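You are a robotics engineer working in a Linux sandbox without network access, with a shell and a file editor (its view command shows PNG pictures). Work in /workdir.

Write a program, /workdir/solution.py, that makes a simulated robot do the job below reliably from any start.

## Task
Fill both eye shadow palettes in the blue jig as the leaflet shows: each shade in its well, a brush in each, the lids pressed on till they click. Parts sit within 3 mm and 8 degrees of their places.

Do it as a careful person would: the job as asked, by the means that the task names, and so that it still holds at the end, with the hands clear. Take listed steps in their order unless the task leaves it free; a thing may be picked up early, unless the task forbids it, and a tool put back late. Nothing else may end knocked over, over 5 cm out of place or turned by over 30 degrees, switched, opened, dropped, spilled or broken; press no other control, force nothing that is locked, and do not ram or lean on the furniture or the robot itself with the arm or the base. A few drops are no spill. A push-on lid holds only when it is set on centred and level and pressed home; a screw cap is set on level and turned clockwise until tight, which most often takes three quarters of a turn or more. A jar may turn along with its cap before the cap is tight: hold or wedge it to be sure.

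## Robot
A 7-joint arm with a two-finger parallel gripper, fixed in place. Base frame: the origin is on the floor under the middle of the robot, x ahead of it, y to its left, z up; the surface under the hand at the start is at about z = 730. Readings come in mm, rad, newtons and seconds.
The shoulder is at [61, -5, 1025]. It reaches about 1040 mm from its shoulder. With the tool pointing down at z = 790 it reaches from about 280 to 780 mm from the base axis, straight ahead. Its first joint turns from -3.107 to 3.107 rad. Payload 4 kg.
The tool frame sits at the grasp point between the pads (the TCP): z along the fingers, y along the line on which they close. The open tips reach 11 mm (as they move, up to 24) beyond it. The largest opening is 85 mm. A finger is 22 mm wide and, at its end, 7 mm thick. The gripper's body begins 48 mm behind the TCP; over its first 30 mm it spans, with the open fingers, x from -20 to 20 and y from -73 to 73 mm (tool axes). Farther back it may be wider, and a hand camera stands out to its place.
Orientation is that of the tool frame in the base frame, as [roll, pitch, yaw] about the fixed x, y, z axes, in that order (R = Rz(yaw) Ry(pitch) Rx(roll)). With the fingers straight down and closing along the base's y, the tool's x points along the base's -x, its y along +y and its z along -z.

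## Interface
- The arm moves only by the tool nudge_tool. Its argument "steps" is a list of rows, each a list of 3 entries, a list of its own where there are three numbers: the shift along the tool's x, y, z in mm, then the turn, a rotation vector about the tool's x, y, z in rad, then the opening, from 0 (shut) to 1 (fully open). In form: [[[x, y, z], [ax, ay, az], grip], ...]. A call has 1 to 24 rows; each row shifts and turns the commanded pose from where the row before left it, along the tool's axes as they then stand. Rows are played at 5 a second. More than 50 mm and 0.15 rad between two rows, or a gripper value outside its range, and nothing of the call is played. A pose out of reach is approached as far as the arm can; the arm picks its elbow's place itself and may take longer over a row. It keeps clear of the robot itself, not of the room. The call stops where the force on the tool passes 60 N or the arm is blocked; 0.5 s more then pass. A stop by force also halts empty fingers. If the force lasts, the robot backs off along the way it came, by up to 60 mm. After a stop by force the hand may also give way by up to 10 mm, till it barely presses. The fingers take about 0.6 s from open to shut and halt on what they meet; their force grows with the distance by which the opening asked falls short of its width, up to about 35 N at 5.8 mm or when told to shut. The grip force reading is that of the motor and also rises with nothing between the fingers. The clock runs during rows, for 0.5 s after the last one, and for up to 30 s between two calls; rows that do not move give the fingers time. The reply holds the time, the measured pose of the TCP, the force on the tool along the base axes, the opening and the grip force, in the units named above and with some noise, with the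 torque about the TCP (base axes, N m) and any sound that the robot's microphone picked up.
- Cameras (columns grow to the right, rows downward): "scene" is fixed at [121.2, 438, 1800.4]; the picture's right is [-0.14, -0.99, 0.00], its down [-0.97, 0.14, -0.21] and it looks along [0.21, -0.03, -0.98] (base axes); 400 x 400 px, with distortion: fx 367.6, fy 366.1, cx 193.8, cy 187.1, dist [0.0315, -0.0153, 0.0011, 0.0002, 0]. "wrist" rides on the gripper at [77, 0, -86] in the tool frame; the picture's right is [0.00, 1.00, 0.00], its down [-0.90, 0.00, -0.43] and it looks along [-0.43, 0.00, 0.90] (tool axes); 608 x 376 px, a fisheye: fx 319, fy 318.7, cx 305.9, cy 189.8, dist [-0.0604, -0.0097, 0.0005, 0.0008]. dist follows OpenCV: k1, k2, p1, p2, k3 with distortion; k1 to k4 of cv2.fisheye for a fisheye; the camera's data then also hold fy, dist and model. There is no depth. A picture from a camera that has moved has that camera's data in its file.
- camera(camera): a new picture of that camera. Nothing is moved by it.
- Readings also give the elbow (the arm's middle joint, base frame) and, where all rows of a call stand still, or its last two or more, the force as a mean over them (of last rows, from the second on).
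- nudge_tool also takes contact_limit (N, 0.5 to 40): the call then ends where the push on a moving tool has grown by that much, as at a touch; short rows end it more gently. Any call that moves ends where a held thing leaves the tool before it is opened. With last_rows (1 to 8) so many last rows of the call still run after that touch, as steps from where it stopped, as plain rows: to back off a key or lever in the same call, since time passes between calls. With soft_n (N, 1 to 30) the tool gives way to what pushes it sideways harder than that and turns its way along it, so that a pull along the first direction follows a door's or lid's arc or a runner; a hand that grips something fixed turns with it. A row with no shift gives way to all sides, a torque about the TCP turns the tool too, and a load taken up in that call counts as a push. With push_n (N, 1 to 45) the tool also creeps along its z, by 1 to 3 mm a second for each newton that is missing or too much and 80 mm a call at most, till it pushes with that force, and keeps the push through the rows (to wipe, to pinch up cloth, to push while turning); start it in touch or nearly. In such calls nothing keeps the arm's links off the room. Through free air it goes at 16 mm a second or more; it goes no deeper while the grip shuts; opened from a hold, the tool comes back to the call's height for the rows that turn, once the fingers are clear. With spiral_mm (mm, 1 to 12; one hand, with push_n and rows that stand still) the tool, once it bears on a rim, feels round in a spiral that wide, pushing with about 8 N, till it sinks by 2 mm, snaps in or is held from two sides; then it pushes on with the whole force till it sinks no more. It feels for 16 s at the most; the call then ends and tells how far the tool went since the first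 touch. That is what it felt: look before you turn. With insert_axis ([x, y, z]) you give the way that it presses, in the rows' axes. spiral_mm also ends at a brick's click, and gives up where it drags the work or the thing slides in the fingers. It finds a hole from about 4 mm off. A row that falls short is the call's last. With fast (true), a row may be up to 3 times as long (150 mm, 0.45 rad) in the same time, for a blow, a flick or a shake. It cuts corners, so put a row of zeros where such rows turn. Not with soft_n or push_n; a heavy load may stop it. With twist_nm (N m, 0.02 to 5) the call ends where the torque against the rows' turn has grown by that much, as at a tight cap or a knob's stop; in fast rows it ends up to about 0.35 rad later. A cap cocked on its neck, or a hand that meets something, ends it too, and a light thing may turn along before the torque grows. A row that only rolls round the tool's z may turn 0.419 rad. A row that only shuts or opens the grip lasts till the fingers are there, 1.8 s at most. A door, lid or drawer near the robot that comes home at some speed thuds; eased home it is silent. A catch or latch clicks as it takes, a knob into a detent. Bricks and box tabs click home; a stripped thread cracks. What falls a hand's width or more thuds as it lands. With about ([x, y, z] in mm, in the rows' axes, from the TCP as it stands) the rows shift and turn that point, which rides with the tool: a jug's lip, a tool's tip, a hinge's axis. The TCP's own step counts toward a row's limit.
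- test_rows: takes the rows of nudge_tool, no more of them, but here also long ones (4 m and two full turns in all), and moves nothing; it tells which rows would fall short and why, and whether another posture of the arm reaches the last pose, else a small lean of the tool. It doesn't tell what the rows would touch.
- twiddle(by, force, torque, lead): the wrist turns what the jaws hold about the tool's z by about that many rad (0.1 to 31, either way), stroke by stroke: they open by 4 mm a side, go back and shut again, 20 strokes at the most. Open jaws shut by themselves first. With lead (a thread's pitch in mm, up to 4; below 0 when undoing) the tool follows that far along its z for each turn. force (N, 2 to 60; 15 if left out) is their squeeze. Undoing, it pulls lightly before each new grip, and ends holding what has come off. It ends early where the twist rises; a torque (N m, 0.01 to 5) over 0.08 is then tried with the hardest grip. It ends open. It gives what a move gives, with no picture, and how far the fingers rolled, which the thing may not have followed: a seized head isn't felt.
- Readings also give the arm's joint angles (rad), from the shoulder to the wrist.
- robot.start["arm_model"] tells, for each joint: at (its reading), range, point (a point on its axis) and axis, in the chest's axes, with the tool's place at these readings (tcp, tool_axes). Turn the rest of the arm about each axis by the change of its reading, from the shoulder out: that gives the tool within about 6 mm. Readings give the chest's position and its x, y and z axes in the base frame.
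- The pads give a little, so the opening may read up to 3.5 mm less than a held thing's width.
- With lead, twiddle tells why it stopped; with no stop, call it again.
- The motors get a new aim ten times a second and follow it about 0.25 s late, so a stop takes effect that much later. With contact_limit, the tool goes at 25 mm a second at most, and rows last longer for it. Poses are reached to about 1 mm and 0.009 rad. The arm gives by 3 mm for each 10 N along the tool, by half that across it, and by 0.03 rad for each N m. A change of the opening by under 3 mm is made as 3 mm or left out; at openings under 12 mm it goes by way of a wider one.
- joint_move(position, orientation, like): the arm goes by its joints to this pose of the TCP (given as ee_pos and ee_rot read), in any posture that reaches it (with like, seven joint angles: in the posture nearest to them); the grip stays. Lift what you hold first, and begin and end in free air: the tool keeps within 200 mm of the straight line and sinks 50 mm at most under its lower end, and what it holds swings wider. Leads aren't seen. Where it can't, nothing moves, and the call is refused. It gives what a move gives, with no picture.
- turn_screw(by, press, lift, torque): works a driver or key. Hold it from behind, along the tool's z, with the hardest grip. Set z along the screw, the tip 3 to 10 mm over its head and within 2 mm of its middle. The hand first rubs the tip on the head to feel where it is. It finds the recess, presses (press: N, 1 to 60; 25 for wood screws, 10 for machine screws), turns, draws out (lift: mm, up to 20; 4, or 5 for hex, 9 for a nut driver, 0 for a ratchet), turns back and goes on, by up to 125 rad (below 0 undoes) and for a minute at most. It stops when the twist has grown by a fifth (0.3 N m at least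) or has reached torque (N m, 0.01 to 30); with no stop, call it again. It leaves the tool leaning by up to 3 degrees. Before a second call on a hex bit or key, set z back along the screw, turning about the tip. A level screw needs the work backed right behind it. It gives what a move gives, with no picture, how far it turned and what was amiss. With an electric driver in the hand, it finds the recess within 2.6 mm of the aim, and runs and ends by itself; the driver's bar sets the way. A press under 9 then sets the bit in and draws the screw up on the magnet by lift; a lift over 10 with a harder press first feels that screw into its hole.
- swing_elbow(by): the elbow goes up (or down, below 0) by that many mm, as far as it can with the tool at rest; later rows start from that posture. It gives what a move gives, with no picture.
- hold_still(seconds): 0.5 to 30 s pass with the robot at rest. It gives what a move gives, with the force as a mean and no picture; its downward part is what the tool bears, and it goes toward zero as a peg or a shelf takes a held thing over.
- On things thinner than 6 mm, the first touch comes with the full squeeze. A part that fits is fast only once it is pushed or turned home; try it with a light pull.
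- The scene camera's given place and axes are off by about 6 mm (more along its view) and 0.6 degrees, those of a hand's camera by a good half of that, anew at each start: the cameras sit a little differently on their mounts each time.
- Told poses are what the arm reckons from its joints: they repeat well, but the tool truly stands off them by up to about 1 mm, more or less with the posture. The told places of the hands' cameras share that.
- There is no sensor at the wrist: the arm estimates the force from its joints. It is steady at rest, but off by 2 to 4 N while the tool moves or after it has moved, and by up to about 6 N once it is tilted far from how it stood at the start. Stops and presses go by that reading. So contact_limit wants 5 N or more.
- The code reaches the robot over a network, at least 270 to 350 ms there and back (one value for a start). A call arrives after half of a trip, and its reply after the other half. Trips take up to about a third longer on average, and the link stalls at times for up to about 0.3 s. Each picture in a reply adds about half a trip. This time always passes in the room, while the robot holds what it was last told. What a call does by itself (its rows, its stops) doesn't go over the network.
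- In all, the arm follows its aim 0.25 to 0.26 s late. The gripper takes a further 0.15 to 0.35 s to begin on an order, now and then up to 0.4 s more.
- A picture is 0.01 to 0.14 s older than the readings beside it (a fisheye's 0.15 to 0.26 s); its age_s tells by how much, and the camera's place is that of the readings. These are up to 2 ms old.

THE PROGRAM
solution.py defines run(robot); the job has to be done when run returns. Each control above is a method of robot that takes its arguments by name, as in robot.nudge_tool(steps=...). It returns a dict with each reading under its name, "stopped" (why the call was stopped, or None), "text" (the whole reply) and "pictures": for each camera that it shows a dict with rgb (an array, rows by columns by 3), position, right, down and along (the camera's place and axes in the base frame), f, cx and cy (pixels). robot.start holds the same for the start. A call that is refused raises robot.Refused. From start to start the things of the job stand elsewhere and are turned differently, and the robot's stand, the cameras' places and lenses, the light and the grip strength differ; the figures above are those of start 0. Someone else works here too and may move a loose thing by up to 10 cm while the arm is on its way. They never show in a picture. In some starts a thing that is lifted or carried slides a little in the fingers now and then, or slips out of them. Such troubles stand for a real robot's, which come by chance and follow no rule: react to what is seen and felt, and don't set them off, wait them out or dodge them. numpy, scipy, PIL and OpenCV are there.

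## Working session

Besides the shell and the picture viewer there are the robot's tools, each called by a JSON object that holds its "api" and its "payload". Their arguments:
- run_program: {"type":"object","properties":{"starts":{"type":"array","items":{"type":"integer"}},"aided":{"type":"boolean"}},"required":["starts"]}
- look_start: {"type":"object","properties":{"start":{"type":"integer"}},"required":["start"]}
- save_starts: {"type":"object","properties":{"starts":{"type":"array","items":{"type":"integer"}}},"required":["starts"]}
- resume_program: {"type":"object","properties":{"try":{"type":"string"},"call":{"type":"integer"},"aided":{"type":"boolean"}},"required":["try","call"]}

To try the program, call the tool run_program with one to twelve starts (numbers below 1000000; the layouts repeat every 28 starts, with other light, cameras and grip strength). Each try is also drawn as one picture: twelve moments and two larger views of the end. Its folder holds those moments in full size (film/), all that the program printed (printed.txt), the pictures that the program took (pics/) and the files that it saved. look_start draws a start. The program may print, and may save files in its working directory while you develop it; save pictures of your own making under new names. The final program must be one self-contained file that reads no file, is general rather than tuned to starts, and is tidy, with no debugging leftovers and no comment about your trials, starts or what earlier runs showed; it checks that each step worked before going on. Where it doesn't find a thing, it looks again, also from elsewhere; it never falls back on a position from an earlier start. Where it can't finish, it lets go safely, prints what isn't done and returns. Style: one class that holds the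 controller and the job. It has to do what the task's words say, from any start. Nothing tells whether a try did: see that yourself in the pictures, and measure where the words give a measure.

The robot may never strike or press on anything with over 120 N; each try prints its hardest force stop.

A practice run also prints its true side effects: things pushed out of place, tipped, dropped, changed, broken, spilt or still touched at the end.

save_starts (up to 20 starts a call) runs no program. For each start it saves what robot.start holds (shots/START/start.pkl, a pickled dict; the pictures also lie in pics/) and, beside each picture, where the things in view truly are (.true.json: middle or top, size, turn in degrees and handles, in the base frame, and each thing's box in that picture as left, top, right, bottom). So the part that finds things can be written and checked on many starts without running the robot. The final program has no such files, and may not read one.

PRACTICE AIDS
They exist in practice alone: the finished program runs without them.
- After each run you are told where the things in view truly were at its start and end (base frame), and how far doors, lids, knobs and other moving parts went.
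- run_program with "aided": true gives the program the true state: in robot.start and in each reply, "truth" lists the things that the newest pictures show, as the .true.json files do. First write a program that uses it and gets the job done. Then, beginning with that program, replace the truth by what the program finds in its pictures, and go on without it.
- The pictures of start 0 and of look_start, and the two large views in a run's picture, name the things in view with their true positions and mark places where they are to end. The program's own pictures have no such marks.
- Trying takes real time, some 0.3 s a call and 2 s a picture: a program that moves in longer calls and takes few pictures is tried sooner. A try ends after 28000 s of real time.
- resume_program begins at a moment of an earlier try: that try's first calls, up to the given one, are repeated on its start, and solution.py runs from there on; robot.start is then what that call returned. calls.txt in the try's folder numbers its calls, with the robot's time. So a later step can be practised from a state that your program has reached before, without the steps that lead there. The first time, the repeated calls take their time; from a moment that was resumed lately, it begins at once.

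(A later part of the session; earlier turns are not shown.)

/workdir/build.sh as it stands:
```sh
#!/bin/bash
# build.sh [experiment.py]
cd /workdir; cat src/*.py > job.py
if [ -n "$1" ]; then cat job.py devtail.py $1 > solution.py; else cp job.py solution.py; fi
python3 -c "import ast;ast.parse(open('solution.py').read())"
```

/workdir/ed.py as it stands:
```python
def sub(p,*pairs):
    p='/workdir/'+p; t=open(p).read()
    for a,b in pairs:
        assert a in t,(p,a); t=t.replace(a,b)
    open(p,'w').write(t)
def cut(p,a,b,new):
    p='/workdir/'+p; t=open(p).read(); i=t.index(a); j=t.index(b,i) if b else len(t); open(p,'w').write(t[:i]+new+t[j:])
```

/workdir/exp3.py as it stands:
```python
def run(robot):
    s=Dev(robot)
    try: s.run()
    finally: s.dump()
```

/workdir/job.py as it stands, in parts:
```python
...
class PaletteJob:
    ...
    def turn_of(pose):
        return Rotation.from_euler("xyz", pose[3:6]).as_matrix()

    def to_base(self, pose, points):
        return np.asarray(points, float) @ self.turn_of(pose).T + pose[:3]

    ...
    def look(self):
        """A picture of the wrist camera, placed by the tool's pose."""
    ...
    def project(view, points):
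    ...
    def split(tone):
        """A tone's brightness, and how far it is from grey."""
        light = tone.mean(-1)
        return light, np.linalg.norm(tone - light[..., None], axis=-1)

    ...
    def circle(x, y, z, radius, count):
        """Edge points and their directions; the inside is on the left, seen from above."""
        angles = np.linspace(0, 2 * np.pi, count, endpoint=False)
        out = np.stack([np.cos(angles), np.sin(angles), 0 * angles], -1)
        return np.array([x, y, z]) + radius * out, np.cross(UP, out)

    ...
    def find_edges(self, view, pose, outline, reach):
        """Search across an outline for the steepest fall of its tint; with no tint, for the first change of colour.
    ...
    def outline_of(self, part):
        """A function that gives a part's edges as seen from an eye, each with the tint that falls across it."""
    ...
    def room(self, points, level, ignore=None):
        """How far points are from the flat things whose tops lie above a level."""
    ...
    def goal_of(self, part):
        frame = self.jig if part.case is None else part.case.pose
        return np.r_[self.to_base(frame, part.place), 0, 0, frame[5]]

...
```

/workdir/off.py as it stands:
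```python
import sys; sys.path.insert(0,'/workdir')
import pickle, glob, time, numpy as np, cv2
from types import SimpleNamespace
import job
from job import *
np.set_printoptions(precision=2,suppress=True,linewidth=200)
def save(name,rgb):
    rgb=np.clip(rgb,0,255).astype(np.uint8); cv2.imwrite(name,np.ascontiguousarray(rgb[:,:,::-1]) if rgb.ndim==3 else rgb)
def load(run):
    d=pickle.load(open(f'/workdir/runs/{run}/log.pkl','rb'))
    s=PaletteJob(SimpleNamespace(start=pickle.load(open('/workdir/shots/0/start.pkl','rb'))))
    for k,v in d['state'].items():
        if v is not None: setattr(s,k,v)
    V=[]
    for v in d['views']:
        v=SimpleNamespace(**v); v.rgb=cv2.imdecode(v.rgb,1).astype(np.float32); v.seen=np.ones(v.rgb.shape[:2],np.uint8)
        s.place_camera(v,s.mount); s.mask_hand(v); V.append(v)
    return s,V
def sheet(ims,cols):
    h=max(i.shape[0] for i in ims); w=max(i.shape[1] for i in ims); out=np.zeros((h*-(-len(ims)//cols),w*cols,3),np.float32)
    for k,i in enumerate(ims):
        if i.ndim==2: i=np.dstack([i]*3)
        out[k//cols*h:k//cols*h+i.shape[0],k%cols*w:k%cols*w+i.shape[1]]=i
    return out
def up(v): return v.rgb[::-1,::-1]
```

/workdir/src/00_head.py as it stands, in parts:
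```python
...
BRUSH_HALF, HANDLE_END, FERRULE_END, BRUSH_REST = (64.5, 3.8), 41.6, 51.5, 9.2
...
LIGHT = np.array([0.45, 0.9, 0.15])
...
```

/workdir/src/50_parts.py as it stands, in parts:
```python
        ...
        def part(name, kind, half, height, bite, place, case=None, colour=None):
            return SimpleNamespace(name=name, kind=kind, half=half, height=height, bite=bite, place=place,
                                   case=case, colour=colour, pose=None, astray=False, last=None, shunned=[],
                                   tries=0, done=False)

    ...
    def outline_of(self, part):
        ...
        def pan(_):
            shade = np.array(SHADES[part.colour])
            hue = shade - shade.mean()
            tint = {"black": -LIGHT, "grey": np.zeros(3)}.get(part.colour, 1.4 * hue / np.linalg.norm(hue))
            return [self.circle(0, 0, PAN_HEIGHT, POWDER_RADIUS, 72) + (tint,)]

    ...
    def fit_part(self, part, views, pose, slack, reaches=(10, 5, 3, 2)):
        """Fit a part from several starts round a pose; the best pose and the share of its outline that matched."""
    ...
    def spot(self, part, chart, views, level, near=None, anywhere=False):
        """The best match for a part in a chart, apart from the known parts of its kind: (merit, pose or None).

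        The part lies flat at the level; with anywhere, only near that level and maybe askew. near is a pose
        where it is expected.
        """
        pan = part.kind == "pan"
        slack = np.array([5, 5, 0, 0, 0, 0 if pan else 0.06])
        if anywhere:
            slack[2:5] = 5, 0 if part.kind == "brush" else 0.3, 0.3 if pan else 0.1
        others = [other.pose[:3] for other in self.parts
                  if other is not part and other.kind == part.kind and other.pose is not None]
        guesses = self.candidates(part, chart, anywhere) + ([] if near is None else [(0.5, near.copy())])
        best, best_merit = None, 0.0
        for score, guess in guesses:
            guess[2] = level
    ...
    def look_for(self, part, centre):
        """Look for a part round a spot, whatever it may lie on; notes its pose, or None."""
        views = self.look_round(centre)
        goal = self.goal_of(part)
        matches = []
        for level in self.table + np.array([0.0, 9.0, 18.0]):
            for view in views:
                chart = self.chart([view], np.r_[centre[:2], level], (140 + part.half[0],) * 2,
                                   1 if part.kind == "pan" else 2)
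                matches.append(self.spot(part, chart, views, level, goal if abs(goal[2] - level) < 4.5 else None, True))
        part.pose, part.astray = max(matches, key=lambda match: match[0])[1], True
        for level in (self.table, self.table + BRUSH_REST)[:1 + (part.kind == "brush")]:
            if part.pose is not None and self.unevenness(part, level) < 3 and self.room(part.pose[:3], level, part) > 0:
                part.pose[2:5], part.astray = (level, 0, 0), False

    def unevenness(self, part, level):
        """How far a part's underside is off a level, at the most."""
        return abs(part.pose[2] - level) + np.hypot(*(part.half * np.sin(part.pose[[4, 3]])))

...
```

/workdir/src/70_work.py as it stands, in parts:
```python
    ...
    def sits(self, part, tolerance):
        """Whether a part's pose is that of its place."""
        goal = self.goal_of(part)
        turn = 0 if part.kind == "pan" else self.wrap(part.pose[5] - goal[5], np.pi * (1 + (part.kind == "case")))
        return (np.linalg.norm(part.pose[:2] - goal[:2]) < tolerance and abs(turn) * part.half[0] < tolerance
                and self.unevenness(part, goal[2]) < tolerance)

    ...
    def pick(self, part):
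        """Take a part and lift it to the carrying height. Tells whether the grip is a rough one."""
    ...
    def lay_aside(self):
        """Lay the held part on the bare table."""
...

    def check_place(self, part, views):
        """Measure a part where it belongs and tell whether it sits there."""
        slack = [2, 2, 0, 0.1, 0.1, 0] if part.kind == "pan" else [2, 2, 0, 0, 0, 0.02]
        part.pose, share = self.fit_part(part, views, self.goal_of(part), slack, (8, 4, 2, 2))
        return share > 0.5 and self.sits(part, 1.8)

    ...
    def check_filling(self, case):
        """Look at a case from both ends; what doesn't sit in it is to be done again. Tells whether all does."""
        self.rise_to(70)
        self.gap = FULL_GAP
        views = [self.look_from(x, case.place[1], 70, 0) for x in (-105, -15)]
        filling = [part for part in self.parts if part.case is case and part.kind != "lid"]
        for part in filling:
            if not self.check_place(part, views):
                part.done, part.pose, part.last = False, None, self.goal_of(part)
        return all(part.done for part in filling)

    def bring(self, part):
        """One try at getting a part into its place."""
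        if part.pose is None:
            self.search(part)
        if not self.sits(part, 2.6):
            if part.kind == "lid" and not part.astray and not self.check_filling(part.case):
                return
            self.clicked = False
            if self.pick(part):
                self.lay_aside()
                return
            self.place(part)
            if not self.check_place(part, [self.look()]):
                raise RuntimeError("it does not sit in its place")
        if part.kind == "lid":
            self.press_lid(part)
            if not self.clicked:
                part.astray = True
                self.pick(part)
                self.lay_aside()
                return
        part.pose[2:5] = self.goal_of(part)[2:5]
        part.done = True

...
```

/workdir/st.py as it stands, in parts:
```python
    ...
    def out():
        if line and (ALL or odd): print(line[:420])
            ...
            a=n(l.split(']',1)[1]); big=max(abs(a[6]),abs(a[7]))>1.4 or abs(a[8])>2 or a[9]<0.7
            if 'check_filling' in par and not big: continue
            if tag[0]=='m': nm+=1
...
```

View /workdir/tmp/a.png

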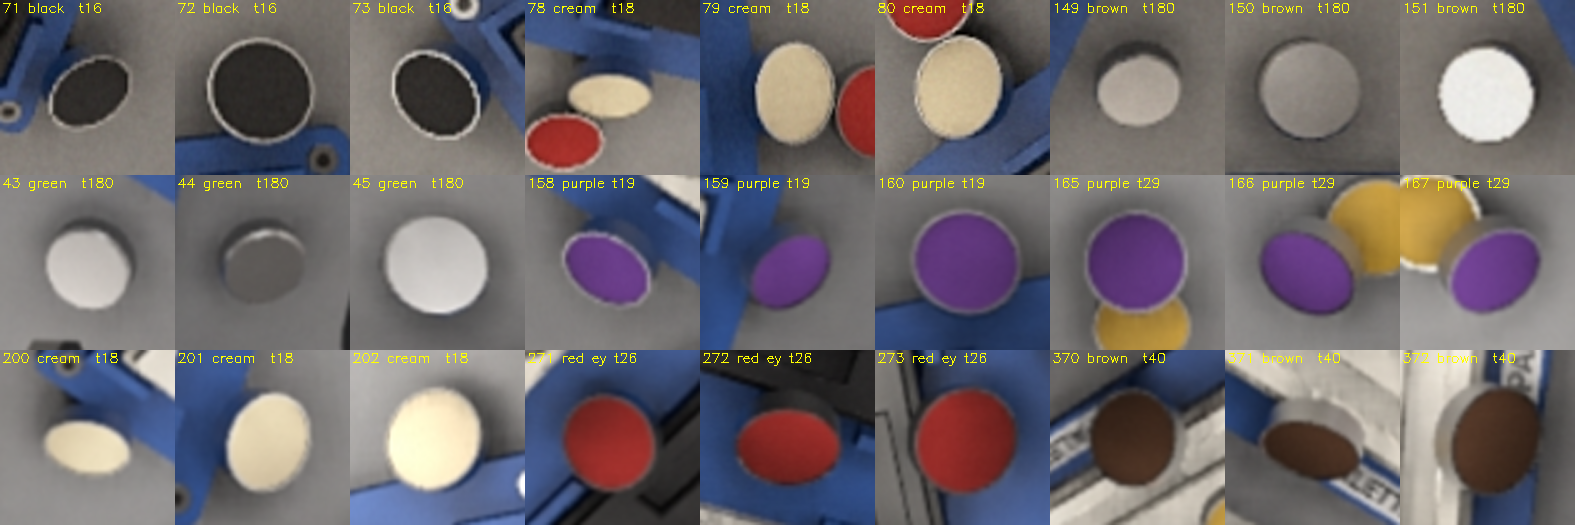

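```bash
cd /workdir && python3 - <<'E'
from ed import *
sub('src/50_parts.py',("slack = np.array([5, 5, 0, 0, 0, 0 if pan else 0.06])","slack = np.array([5, 5, 0, 0, 0, 0 if pan else 0.06], float)"),
("""        for level in (self.table, self.table + BRUSH_REST)[:1 + (part.kind == "brush")]:
            if part.pose is not None and self.unevenness(part, level) < 3 and self.room(part.pose[:3], level, part) > 0:
                part.pose[2:5], part.astray = (level, 0, 0), False
""","""        if part.pose is not None and self.room(part.pose[:3], self.table, part) > 0:
            for level in (self.table, self.table + BRUSH_REST)[:1 + (part.kind == "brush")]:
                if self.unevenness(part, level) < 2.5:
                    part.pose[2:5], part.astray = (level, 0, 0), False
"""))
E
./build.sh exp5.py
cat > tmp/t17.py <<'E'
import sys; sys.path.insert(0,'/workdir')
from off import *
run=sys.argv[1]; s,V=load(run); only=set(map(int,sys.argv[2:]))
for i in range(0,len(V),3):
    vs=V[i:i+3]
    if only and vs[0].index not in only: continue
    for p in s.parts: p.pose=vs[0].poses[p.name]
    p=[p for p in s.parts if p.name==vs[0].part][0]; s.look_round=lambda c:vs
    c=np.mean([v.tcp for v in vs],0); t0=time.time(); s.look_for(p,c)
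    key=p.name.replace(' pan',' eye').replace(' case',' pal') if p.kind in('pan','case') else 'double' if p.kind=='brush' else '?'
    T=[t for v in vs for t in v.truth if t['name'].startswith(key)]; tilt=None; e=None
    if T:
        t=min(T,key=lambda t:np.hypot(*(np.array(t['centre'][:2])-(c if p.pose is None else p.pose)[:2]))); tilt=t['tilt']
        if p.pose is not None: e=(s.to_base(p.pose,[0,0,p.height/2])-t['centre']).round().astype(int).tolist()
    mine=None if p.pose is None else round(np.degrees(np.arccos(s.turn_of(p.pose)[2,2])))
    if only or p.pose is None or e is None or max(map(abs,e))>1 or p.kind!='brush' and abs(mine-tilt)>3 or tilt>12: print(vs[0].index,p.name,'true',tilt,'mine',mine,e,'astray' if p.astray else 'flat','%.0fs'%(time.time()-t0),flush=True)
E
(python3 tmp/t17.py 014_start13r > tmp/o1 2>&1 & python3 tmp/t17.py 014_start2r > tmp/o2 2>&1; wait); cat tmp/o1 tmp/o2
```

```text
13 black case true 13 mine 13 [0, 0, 0] astray 19s
16 black case true 13 mine 13 [0, 1, 0] astray 20s
33 grey pan true 0 mine 9 [0, 0, 0] astray 9s
71 black pan true 16 mine 17 [-1, 0, 1] astray 7s
78 cream pan true 18 mine 17 [-1, 0, 1] astray 7s
81 cream pan true 18 mine 18 [-2, 0, 1] astray 6s
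149 brown pan true 180 mine None None astray 2s
152 brown pan true 180 mine None None astray 2s
256 brush of the white case true 164 mine 0 [0, 0, 1] astray 4s
260 brush of the white case true 146 mine 0 [-1, 0, 1] astray 5s
264 brush of the white case true 146 mine 0 [-1, 0, 1] astray 5s
288 brush of the white case true 146 mine 0 [-1, 0, 1] astray 6s
295 lid of the black case true None mine 17 None astray 7s
298 lid of the black case true None mine 18 None astray 7s
33 grey pan true 0 mine 7 [1, 0, 1] astray 9s
36 grey pan true 0 mine 4 [0, 0, 1] astray 8s
43 green pan true 180 mine None None astray 2s
46 green pan true 180 mine None None astray 2s
158 purple pan true 19 mine 20 [-1, 0, 1] astray 3s
161 purple pan true 19 mine 20 [0, 0, 1] astray 3s
165 purple pan true 29 mine 29 [0, 0, 1] astray 3s
169 purple pan true 29 mine 29 [0, 0, 1] astray 3s
200 cream pan true 18 mine 17 [-1, 1, 2] astray 6s
203 cream pan true 18 mine None None astray 7s
247 gold pan true 20 mine 20 [0, 0, 1] astray 3s
271 red pan true 26 mine 27 [0, 0, 1] astray 3s
274 red pan true 26 mine 26 [0, 0, 1] astray 3s
370 brown pan true 40 mine 42 [0, 0, 1] astray 4s
373 brown pan true 40 mine 44 [1, 1, 1] astray 3s
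470 brush of the black case true 11 mine 0 [0, 1, 2] astray 5s
474 brush of the black case true 56 mine 0 [-1, 0, 1] astray 7s
482 brush of the black case true 56 mine 0 [0, 0, 2] astray 6s
486 brush of the black case true 75 mine 0 [0, 0, 2] astray 5s
490 brush of the black case true 124 mine 0 [0, 0, 2] astray 7s
494 brush of the black case true 51 mine 0 [0, 0, 2] astray 5s
498 brush of the black case true 124 mine 0 [0, 0, 2] astray 6s
```

```bash
cd /workdir && ./build.sh exp3.py
```

```text
(no output)
```

{"api": "run_program", "payload": {"starts": [9,5,6,7], "aided": true}}

```text
start 9: the program ran to its end; ended at 698 s after 411 calls; force stops 0; side effects: none; picture: runs/015_start9/film.png
truly, at the start (base frame, mm): white palette case middle [26.0, 627.0, 735.0], turned -38.0 degrees; cream eye shadow middle [456.0, 169.0, 734.0], turned 107.0 degrees; gold eye shadow middle [503.0, 564.0, 734.0], turned 34.0 degrees; orange eye shadow middle [464.0, 368.0, 734.0], turned 67.0 degrees; pink eye shadow middle [680.0, 351.0, 734.0], turned -95.0 degrees; red eye shadow middle [360.0, 363.0, 734.0], turned -47.0 degrees; brown eye shadow middle [650.0, 250.0, 734.0], turned 35.0 degrees; double-ended brush middle [191.0, 424.0, 743.0], turned -53.0 degrees; black palette case middle [92.0, 691.0, 735.0], turned -44.0 degrees; grey eye shadow middle [415.0, 269.0, 734.0], turned 44.0 degrees; green eye shadow middle [264.0, 342.0, 734.0], turned -174.0 degrees; teal eye shadow middle [563.0, 167.0, 734.0], turned 6.0 degrees; blue eye shadow middle [492.0, 433.0, 734.0], turned 11.0 degrees; purple eye shadow middle [559.0, 617.0, 734.0], turned -4.0 degrees; black eye shadow middle [488.0, 291.0, 734.0], turned 53.0 degrees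; double-ended brush middle [223.0, 448.0, 743.0], turned -53.0 degrees
truly, at the end (base frame, mm): white palette case middle [308.0, 513.0, 741.0], turned -45.0 degrees; cream eye shadow middle [262.0, 573.0, 746.0], turned 107.0 degrees; gold eye shadow middle [283.0, 552.0, 746.0], turned 49.0 degrees; orange eye shadow middle [304.0, 530.0, 746.0], turned 67.0 degrees; pink eye shadow middle [325.0, 509.0, 746.0], turned -94.0 degrees; red eye shadow middle [346.0, 488.0, 746.0], turned -47.0 degrees; brown eye shadow middle [367.0, 467.0, 746.0], turned 35.0 degrees; double-ended brush middle [361.0, 565.0, 746.0], turned -45.0 degrees; black palette case middle [372.0, 577.0, 741.0], turned -45.0 degrees; grey eye shadow middle [325.0, 636.0, 746.0], turned 44.0 degrees; green eye shadow middle [347.0, 615.0, 746.0], turned -174.0 degrees; teal eye shadow middle [368.0, 594.0, 746.0], turned 6.0 degrees; blue eye shadow middle [389.0, 573.0, 746.0], turned 11.0 degrees; purple eye shadow middle [410.0, 551.0, 746.0], turned 71.0 degrees; black eye shadow middle [431.0, 530.0, 746.0], turned 54.0 degrees; double-ended brush middle [297.0, 502.0, 746.0], turned -45.0 degrees
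Both palettes are filled and shut.

start 5: the program ran to its end; ended at 665 s after 409 calls; force stops 0; side effects: none; picture: runs/015_start5/film.png
truly, at the start (base frame, mm): white palette case middle [78.0, 578.0, 735.0], turned -35.0 degrees; cream eye shadow middle [539.0, 405.0, 734.0], turned -82.0 degrees; gold eye shadow middle [570.0, 329.0, 734.0], turned -89.0 degrees; orange eye shadow middle [613.0, 464.0, 734.0], turned 33.0 degrees; pink eye shadow middle [503.0, 244.0, 734.0], turned -122.0 degrees; red eye shadow middle [470.0, 612.0, 734.0], turned -116.0 degrees; brown eye shadow middle [626.0, 245.0, 734.0], turned -130.0 degrees; double-ended brush middle [211.0, 401.0, 743.0], turned -40.0 degrees; black palette case middle [137.0, 644.0, 735.0], turned -45.0 degrees; grey eye shadow middle [470.0, 383.0, 734.0], turned 173.0 degrees; green eye shadow middle [590.0, 113.0, 734.0], turned 86.0 degrees; teal eye shadow middle [346.0, 345.0, 734.0], turned 45.0 degrees; blue eye shadow middle [536.0, 152.0, 734.0], turned 62.0 degrees; purple eye shadow middle [424.0, 335.0, 734.0], turned -4.0 degrees; black eye shadow middle [707.0, 275.0, 734.0], turned 48.0 degrees; double-ended brush middle [237.0, 431.0, 743.0], turned -40.0 degrees
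truly, at the end (base frame, mm): white palette case middle [343.0, 478.0, 741.0], turned -45.0 degrees; cream eye shadow middle [297.0, 537.0, 746.0], turned -82.0 degrees; gold eye shadow middle [318.0, 516.0, 746.0], turned -89.0 degrees; orange eye shadow middle [339.0, 495.0, 746.0], turned 3.0 degrees; pink eye shadow middle [361.0, 474.0, 746.0], turned -123.0 degrees; red eye shadow middle [382.0, 452.0, 746.0], turned 169.0 degrees; brown eye shadow middle [403.0, 432.0, 746.0], turned -130.0 degrees; double-ended brush middle [397.0, 530.0, 746.0], turned -46.0 degrees; black palette case middle [407.0, 541.0, 741.0], turned -45.0 degrees; grey eye shadow middle [360.0, 602.0, 746.0], turned 172.0 degrees; green eye shadow middle [382.0, 579.0, 746.0], turned 87.0 degrees; teal eye shadow middle [403.0, 559.0, 746.0], turned 45.0 degrees; blue eye shadow middle [424.0, 537.0, 746.0], turned 62.0 degrees; purple eye shadow middle [445.0, 516.0, 746.0], turned -4.0 degrees; black eye shadow middle [466.0, 495.0, 746.0], turned 48.0 degrees; double-ended brush middle [333.0, 467.0, 746.0], turned -45.0 degrees
Both palettes are filled and shut.

start 6: the program ran to its end; ended at 816 s after 488 calls; force stops 0; side effects: none; picture: runs/015_start6/film.png
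truly, at the start (base frame, mm): white palette case middle [46.0, 593.0, 735.0], turned -45.0 degrees; cream eye shadow middle [401.0, 268.0, 734.0], turned 24.0 degrees; gold eye shadow middle [531.0, 231.0, 734.0], turned -137.0 degrees; orange eye shadow middle [589.0, 161.0, 734.0], turned 129.0 degrees; pink eye shadow middle [183.0, 506.0, 734.0], turned 123.0 degrees; red eye shadow middle [436.0, 227.0, 734.0], turned 18.0 degrees; brown eye shadow middle [633.0, 243.0, 734.0], turned -139.0 degrees; double-ended brush middle [243.0, 359.0, 743.0], turned -40.0 degrees; black palette case middle [103.0, 638.0, 735.0], turned -45.0 degrees; grey eye shadow middle [479.0, 309.0, 734.0], turned 101.0 degrees; green eye shadow middle [709.0, 402.0, 734.0], turned 26.0 degrees; teal eye shadow middle [535.0, 424.0, 734.0], turned 170.0 degrees; blue eye shadow middle [620.0, 354.0, 734.0], turned 90.0 degrees; purple eye shadow middle [511.0, 176.0, 734.0], turned 98.0 degrees; black eye shadow middle [444.0, 624.0, 734.0], turned -57.0 degrees; double-ended brush middle [268.0, 390.0, 743.0], turned -40.0 degrees
truly, at the end (base frame, mm): white palette case middle [343.0, 478.0, 741.0], turned -45.0 degrees; cream eye shadow middle [297.0, 537.0, 746.0], turned 24.0 degrees; gold eye shadow middle [318.0, 516.0, 746.0], turned -137.0 degrees; orange eye shadow middle [339.0, 496.0, 746.0], turned 128.0 degrees; pink eye shadow middle [360.0, 474.0, 746.0], turned 123.0 degrees; red eye shadow middle [382.0, 453.0, 746.0], turned 18.0 degrees; brown eye shadow middle [403.0, 432.0, 746.0], turned -140.0 degrees; double-ended brush middle [395.0, 531.0, 746.0], turned -45.0 degrees; black palette case middle [406.0, 542.0, 741.0], turned -45.0 degrees; grey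 eye shadow middle [360.0, 601.0, 746.0], turned 100.0 degrees; green eye shadow middle [382.0, 580.0, 746.0], turned -18.0 degrees; teal eye shadow middle [403.0, 559.0, 746.0], turned 170.0 degrees; blue eye shadow middle [424.0, 538.0, 746.0], turned 90.0 degrees; purple eye shadow middle [445.0, 517.0, 746.0], turned 98.0 degrees; black eye shadow middle [466.0, 496.0, 746.0], turned -132.0 degrees; double-ended brush middle [332.0, 467.0, 746.0], turned -45.0 degrees
Both palettes are filled and shut.

start 7: the program ran to its end; ended at 758 s after 435 calls; force stops 0; side effects: none; picture: runs/015_start7/film.png
truly, at the start (base frame, mm): white palette case middle [-13.0, 554.0, 735.0], turned 132.0 degrees; cream eye shadow middle [683.0, 394.0, 734.0], turned 16.0 degrees; gold eye shadow middle [500.0, 109.0, 734.0], turned 125.0 degrees; orange eye shadow middle [390.0, 201.0, 734.0], turned -154.0 degrees; pink eye shadow middle [537.0, 381.0, 734.0], turned -131.0 degrees; red eye shadow middle [93.0, 436.0, 734.0], turned 11.0 degrees; brown eye shadow middle [556.0, 494.0, 734.0], turned 162.0 degrees; double-ended brush middle [246.0, 306.0, 743.0], turned -59.0 degrees; black palette case middle [95.0, 575.0, 735.0], turned -49.0 degrees; grey eye shadow middle [495.0, 521.0, 734.0], turned 48.0 degrees; green eye shadow middle [511.0, 259.0, 734.0], turned 38.0 degrees; teal eye shadow middle [473.0, 365.0, 734.0], turned -113.0 degrees; blue eye shadow middle [686.0, 147.0, 734.0], turned -165.0 degrees; purple eye shadow middle [404.0, 302.0, 734.0], turned 42.0 degrees; black eye shadow middle [560.0, 174.0, 734.0], turned -163.0 degrees; double-ended brush middle [281.0, 326.0, 743.0], turned -59.0 degrees
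truly, at the end (base frame, mm): white palette case middle [308.0, 442.0, 741.0], turned -45.0 degrees; cream eye shadow middle [262.0, 502.0, 746.0], turned 121.0 degrees; gold eye shadow middle [283.0, 481.0, 746.0], turned 125.0 degrees; orange eye shadow middle [305.0, 460.0, 746.0], turned -154.0 degrees; pink eye shadow middle [325.0, 438.0, 746.0], turned -131.0 degrees; red eye shadow middle [347.0, 417.0, 746.0], turned 10.0 degrees; brown eye shadow middle [368.0, 395.0, 746.0], turned 102.0 degrees; double-ended brush middle [297.0, 431.0, 746.0], turned -45.0 degrees; black palette case middle [372.0, 506.0, 741.0], turned -45.0 degrees; grey eye shadow middle [326.0, 566.0, 746.0], turned -13.0 degrees; green eye shadow middle [347.0, 544.0, 746.0], turned 37.0 degrees; teal eye shadow middle [368.0, 523.0, 746.0], turned -113.0 degrees; blue eye shadow middle [390.0, 502.0, 746.0], turned -135.0 degrees; purple eye shadow middle [411.0, 481.0, 746.0], turned 42.0 degrees; black eye shadow middle [432.0, 460.0, 746.0], turned -163.0 degrees; double-ended brush middle [362.0, 495.0, 746.0], turned -45.0 degrees
The brown pan: it does not sit in its place.
Both palettes are filled and shut.
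```

```bash
cd /workdir; ./st.py $(ls runs | grep ^015) | cut -c1-250
```

```text
== 015_start5
lid blackC   l-0.56R T7.9
== 015_start6
lid blackC   l61(0.2,-1.8,0.0 t-4,-2 s0.76) l61(-0.6,-0.2,0.0 t0,0 s0.68)
teal         !look_for 62 [403,558,742,-1,0,-44] astray
lid blackC   l66(0.5,-2.1,0.0 t-5,-5 s0.72) l66(0.2,-0.4,0.0 t-1,1 s0.69) l66(-0.6,0.3,0.0 t0,0 s0.52)
teal         !look_for 67 [403,558,743,-1,0,-44] astray
lid blackC   l71(0.5,-1.3,0.0 t-1,1 s0.65) l71(-0.9,0.3,0.0 t0,0 s0.61) l-0.48R T7.9
lid blackC   l74(0.1,-2.0,0.0 t-5,-3 s0.77) l74(-0.7,0.0,0.0 t0,0 s0.66)
teal         !look_for 75 [404,558,742,1,-1,-44] astray
lid blackC   l79(0.7,-1.9,0.0 t-3,-4 s0.65) l79(-0.8,0.0,0.0 t0,0 s0.48)
teal         !look_for 80 [403,558,743,-1,-1,-44] astray
brush blackC !look_for 83 [396,531,743,0,0,316] astray
lid blackC   l87(0.5,-1.6,0.0 t-2,-1 s0.67) l87(-0.6,0.4,0.0 t0,0 s0.52) m90(0.5,-0.4,-0.6 t0,-0 s1.00) T4.7 b91(-0.4,-0.2,0.0 t0,0 s0.88) T6.2 !click True
lid whiteC   l93(0.5,-1.4,0.0 t-3,-5 s0.71) l93(-1.0,-0.4,0.0 t0,0 s0.58) m95(0.4,-0.4,-0.9 t-0,-0 s0.98) T4.6 b96(-1.5,-0.2,0.0 t0,0 s0.98) T6.2 !click True
== 015_start7
grey         m19(-0.3,-0.0,-0.0 t0,1 s1.00) T4.2 b20(1.5,0.1,0.0 t4,-3 s0.83)
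brown        l0.16 m52(-0.1,0.3,-0.0 t-0,2 s0.72) T5.3 b53(1.4,-2.2,0.0 t2,-7 s0.64) !FAIL it does not sit in its place
brown        !look_for 54 [368,395,743,0,-1,-45] astray
lid whiteC   l69(1.1,-1.5,0.0 t1,-6 s0.81)
orange       !look_for 70 [305,459,742,0,-1,-45] astray
lid whiteC   m76(-0.3,-0.0,-0.3 t0,0 s1.00) T7.6 m77(-0.0,0.1,-0.0 t-0,-0 s0.99) T4.8 b78(-0.0,0.2,0.0 t0,0 s1.00) T6.8 !click True
== 015_start9
brown        m52(0.8,0.1,0.0 t0,-1 s0.67) T4.4 b53(-0.4,0.0,0.0 t0,2 s1.00)
lid blackC   l-0.64R T9.0
```

```bash
cd /workdir && cat > tmp/t18.py <<'E'
import sys; sys.path.insert(0,'/workdir')
from off import *
ims=[]; cache={}
for a in sys.argv[1:]:
    run,name,ks=a.split(':')
    if run not in cache: cache[run]=load(run)
    s,V=cache[run]; p=[p for p in s.parts if p.name.startswith(name.replace('_',' ')) and (p.kind!='case' or 'case' in name)][0]
    for k in ks.split(','):
        v=V[int(k)]; g=s.goal_of(p) if not v.tag.startswith('meas') else v.held; pts,e,n,c=s.find_edges(v,g,s.outline_of(p),8 if p.kind=='pan' else 3)
        W=96 if p.kind=='pan' else 330; Z=384/W
        ce=s.project(v,s.to_base(g,[0,0,p.height])); im=np.ascontiguousarray(cv2.resize(cv2.getRectSubPix(v.rgb,(W,W),tuple(map(float,ce))),(384,384),interpolation=cv2.INTER_CUBIC))
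        for x,q in zip(e,c): cv2.circle(im,tuple(((x-ce)*Z+191.5).round().astype(int).tolist()),1,(0,255,0) if q else (255,0,0),-1)
        cv2.putText(im,f'{run[4:]} {k} {name}',(2,12),0,.45,(255,255,0),1); ims.append(im)
save('tmp/a.png',sheet(ims,4))
E
python3 tmp/t18.py 015_start6:teal:61,60 015_start6:brush_of_the_black:60,61 015_start7:brown:53,52 015_start7:orange:69 015_start7:grey:20
```

```text
(no output)
```

View /workdir/tmp/a.png

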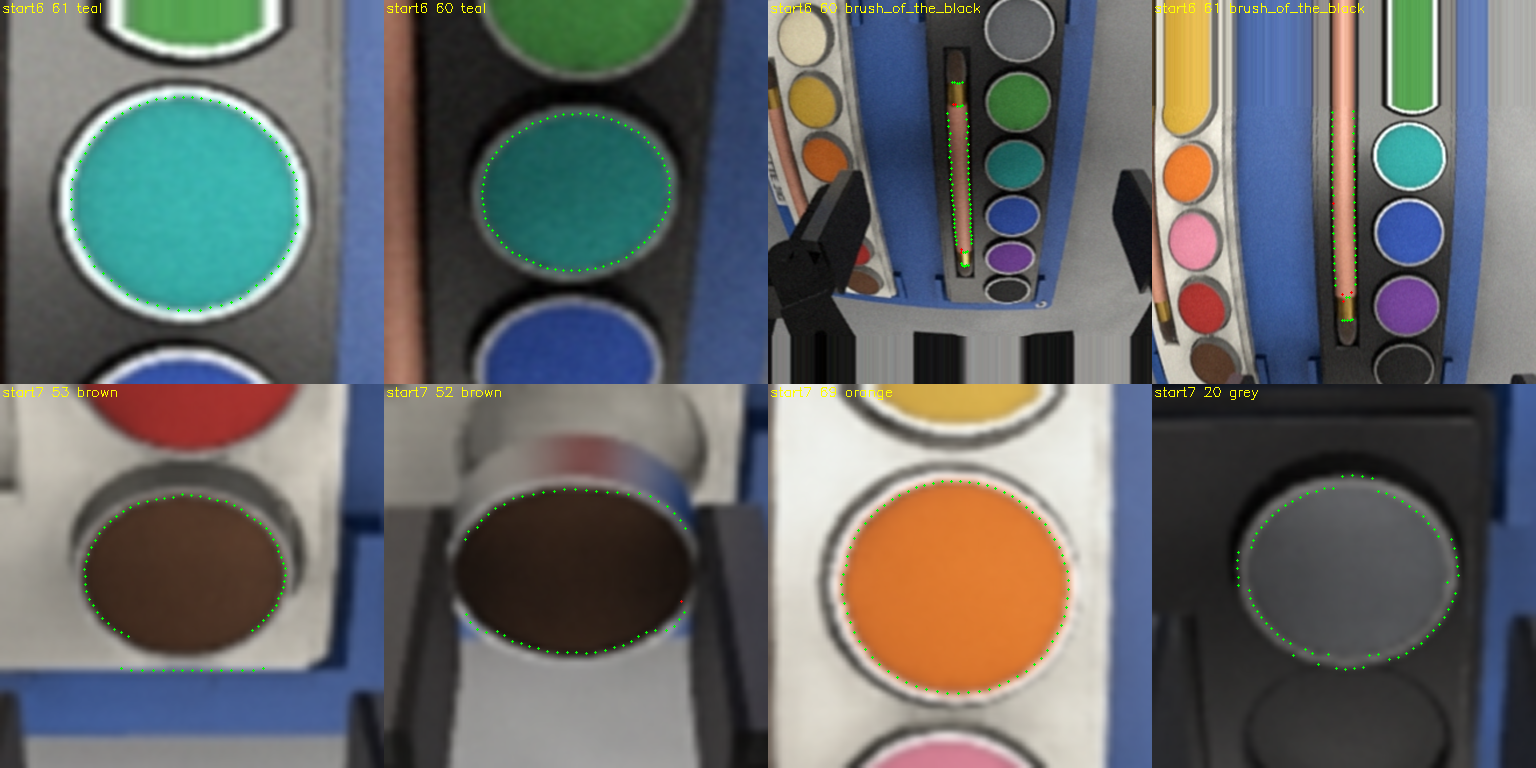

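```bash
cd /workdir && python3 - <<'E'
from ed import *
sub('src/50_parts.py',("""            tint = {"black": -LIGHT, "grey": np.zeros(3)}.get(part.colour, 1.4 * hue / np.linalg.norm(hue))
""","""            tint = 1.4 * hue / np.linalg.norm(hue)
            tint = {"black": -LIGHT, "brown": (tint - LIGHT) / 2, "grey": np.zeros(3)}.get(part.colour, tint)
"""))
sub('src/70_work.py',
("def check_place(self, part, views):","def check_place(self, part, view):"),
("self.fit_part(part, views, self.goal_of(part), slack, (8, 4, 2, 2))","self.fit_part(part, [view], self.goal_of(part), slack, (8, 4, 2, 2))"),
("self.sits(part, 1.8)","self.sits(part, 1.8 if part.kind == \"case\" else 2.3)"),
("if not self.check_place(part, views):","if not any(self.check_place(part, view) for view in views):"),
("self.check_place(part, [self.look()])","self.check_place(part, self.look())"),
('part.kind == "lid" and not part.astray and not self.check_filling','part.kind == "lid" and part.tries == 1 and not self.check_filling'),
("""                self.pick(part)
                self.lay_aside()
                return
""","""                self.pick(part)
                self.lay_aside()
                self.check_filling(part.case)
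                return
"""),
("Look at a case from both ends;","Look at both halves of a case;"))
sub('st.py',("if 'check_filling' in par and not big: continue","if 'check_filling' in par and (not big or a[9]==0): continue"))
E
./build.sh exp3.py
cat > tmp/t19.py <<'E'
import sys; sys.path.insert(0,'/workdir')
from off import *
for run in sys.argv[1:]:
    s,V=load(run); p=[p for p in s.parts if p.colour=='brown'][0]; out=[]
    for v in V:
        if v.part!=p.name or v.tag.startswith('look_round'): continue
        g=v.held if v.tag.startswith('meas') else v.poses[p.name] if v.tag.startswith('app') else s.goal_of(p)
        q,sh=s.fit_part(p,[v],g,[2,2,.3,.01,.05,0] if v.tag.startswith('meas') else [2,2,0,.1,.1,0],(12,6,3,2)); out.append(f"{v.tag[:3]} {(q-g)[:2].round(1)} {sh:.2f}")
    q,sh=s.fit_part(p,sorted(V[1:12],key=lambda v:np.linalg.norm(v.origin-V[12].poses[p.name][:3]))[:3],V[12].poses[p.name]+[3,-2,0,0,0,0],[5,5,0,0,0,0]); 
    print(run,out,'survey',(q-V[12].poses[p.name])[:2].round(1),round(sh,2))
E
python3 tmp/t19.py 015_start5 015_start6 015_start7 015_start9 011_start0 012_start13
```

```text
015_start5 ['app [0.1 0.2] 1.00', 'mea [0.2 0.3] 1.00', 'bri [-0.1  0.6] 1.00'] survey [ 0.3 -0.8] 1.0
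015_start6 ['app [-0.1 -1.6] 1.00', 'mea [-0.2  0. ] 1.00', 'bri [-0.3 -0.8] 1.00'] survey [ 0.5 -0.9] 1.0
015_start7 ['app [ 1.  -0.6] 1.00', 'mea [-0.1 -0.3] 1.00', 'bri [-0.2 -1.1] 1.00'] survey [-0.2 -0.1] 1.0
015_start9 ['app [-0.1  0.5] 1.00', 'mea [0.1 0.3] 1.00', 'bri [ 0.1 -0.5] 1.00'] survey [ 0.3 -0.5] 1.0
011_start0 ['app [-0.4 -0.3] 1.00', 'mea [-0.  -0.2] 1.00', 'bri [-0.2  0. ] 1.00'] survey [ 0.1 -0.8] 1.0
012_start13 ['app [-0.6 -0.7] 1.00', 'mea [-0.   0.1] 1.00', 'bri [0.  0.3] 1.00'] survey [-0.1 -0.7] 1.0
```

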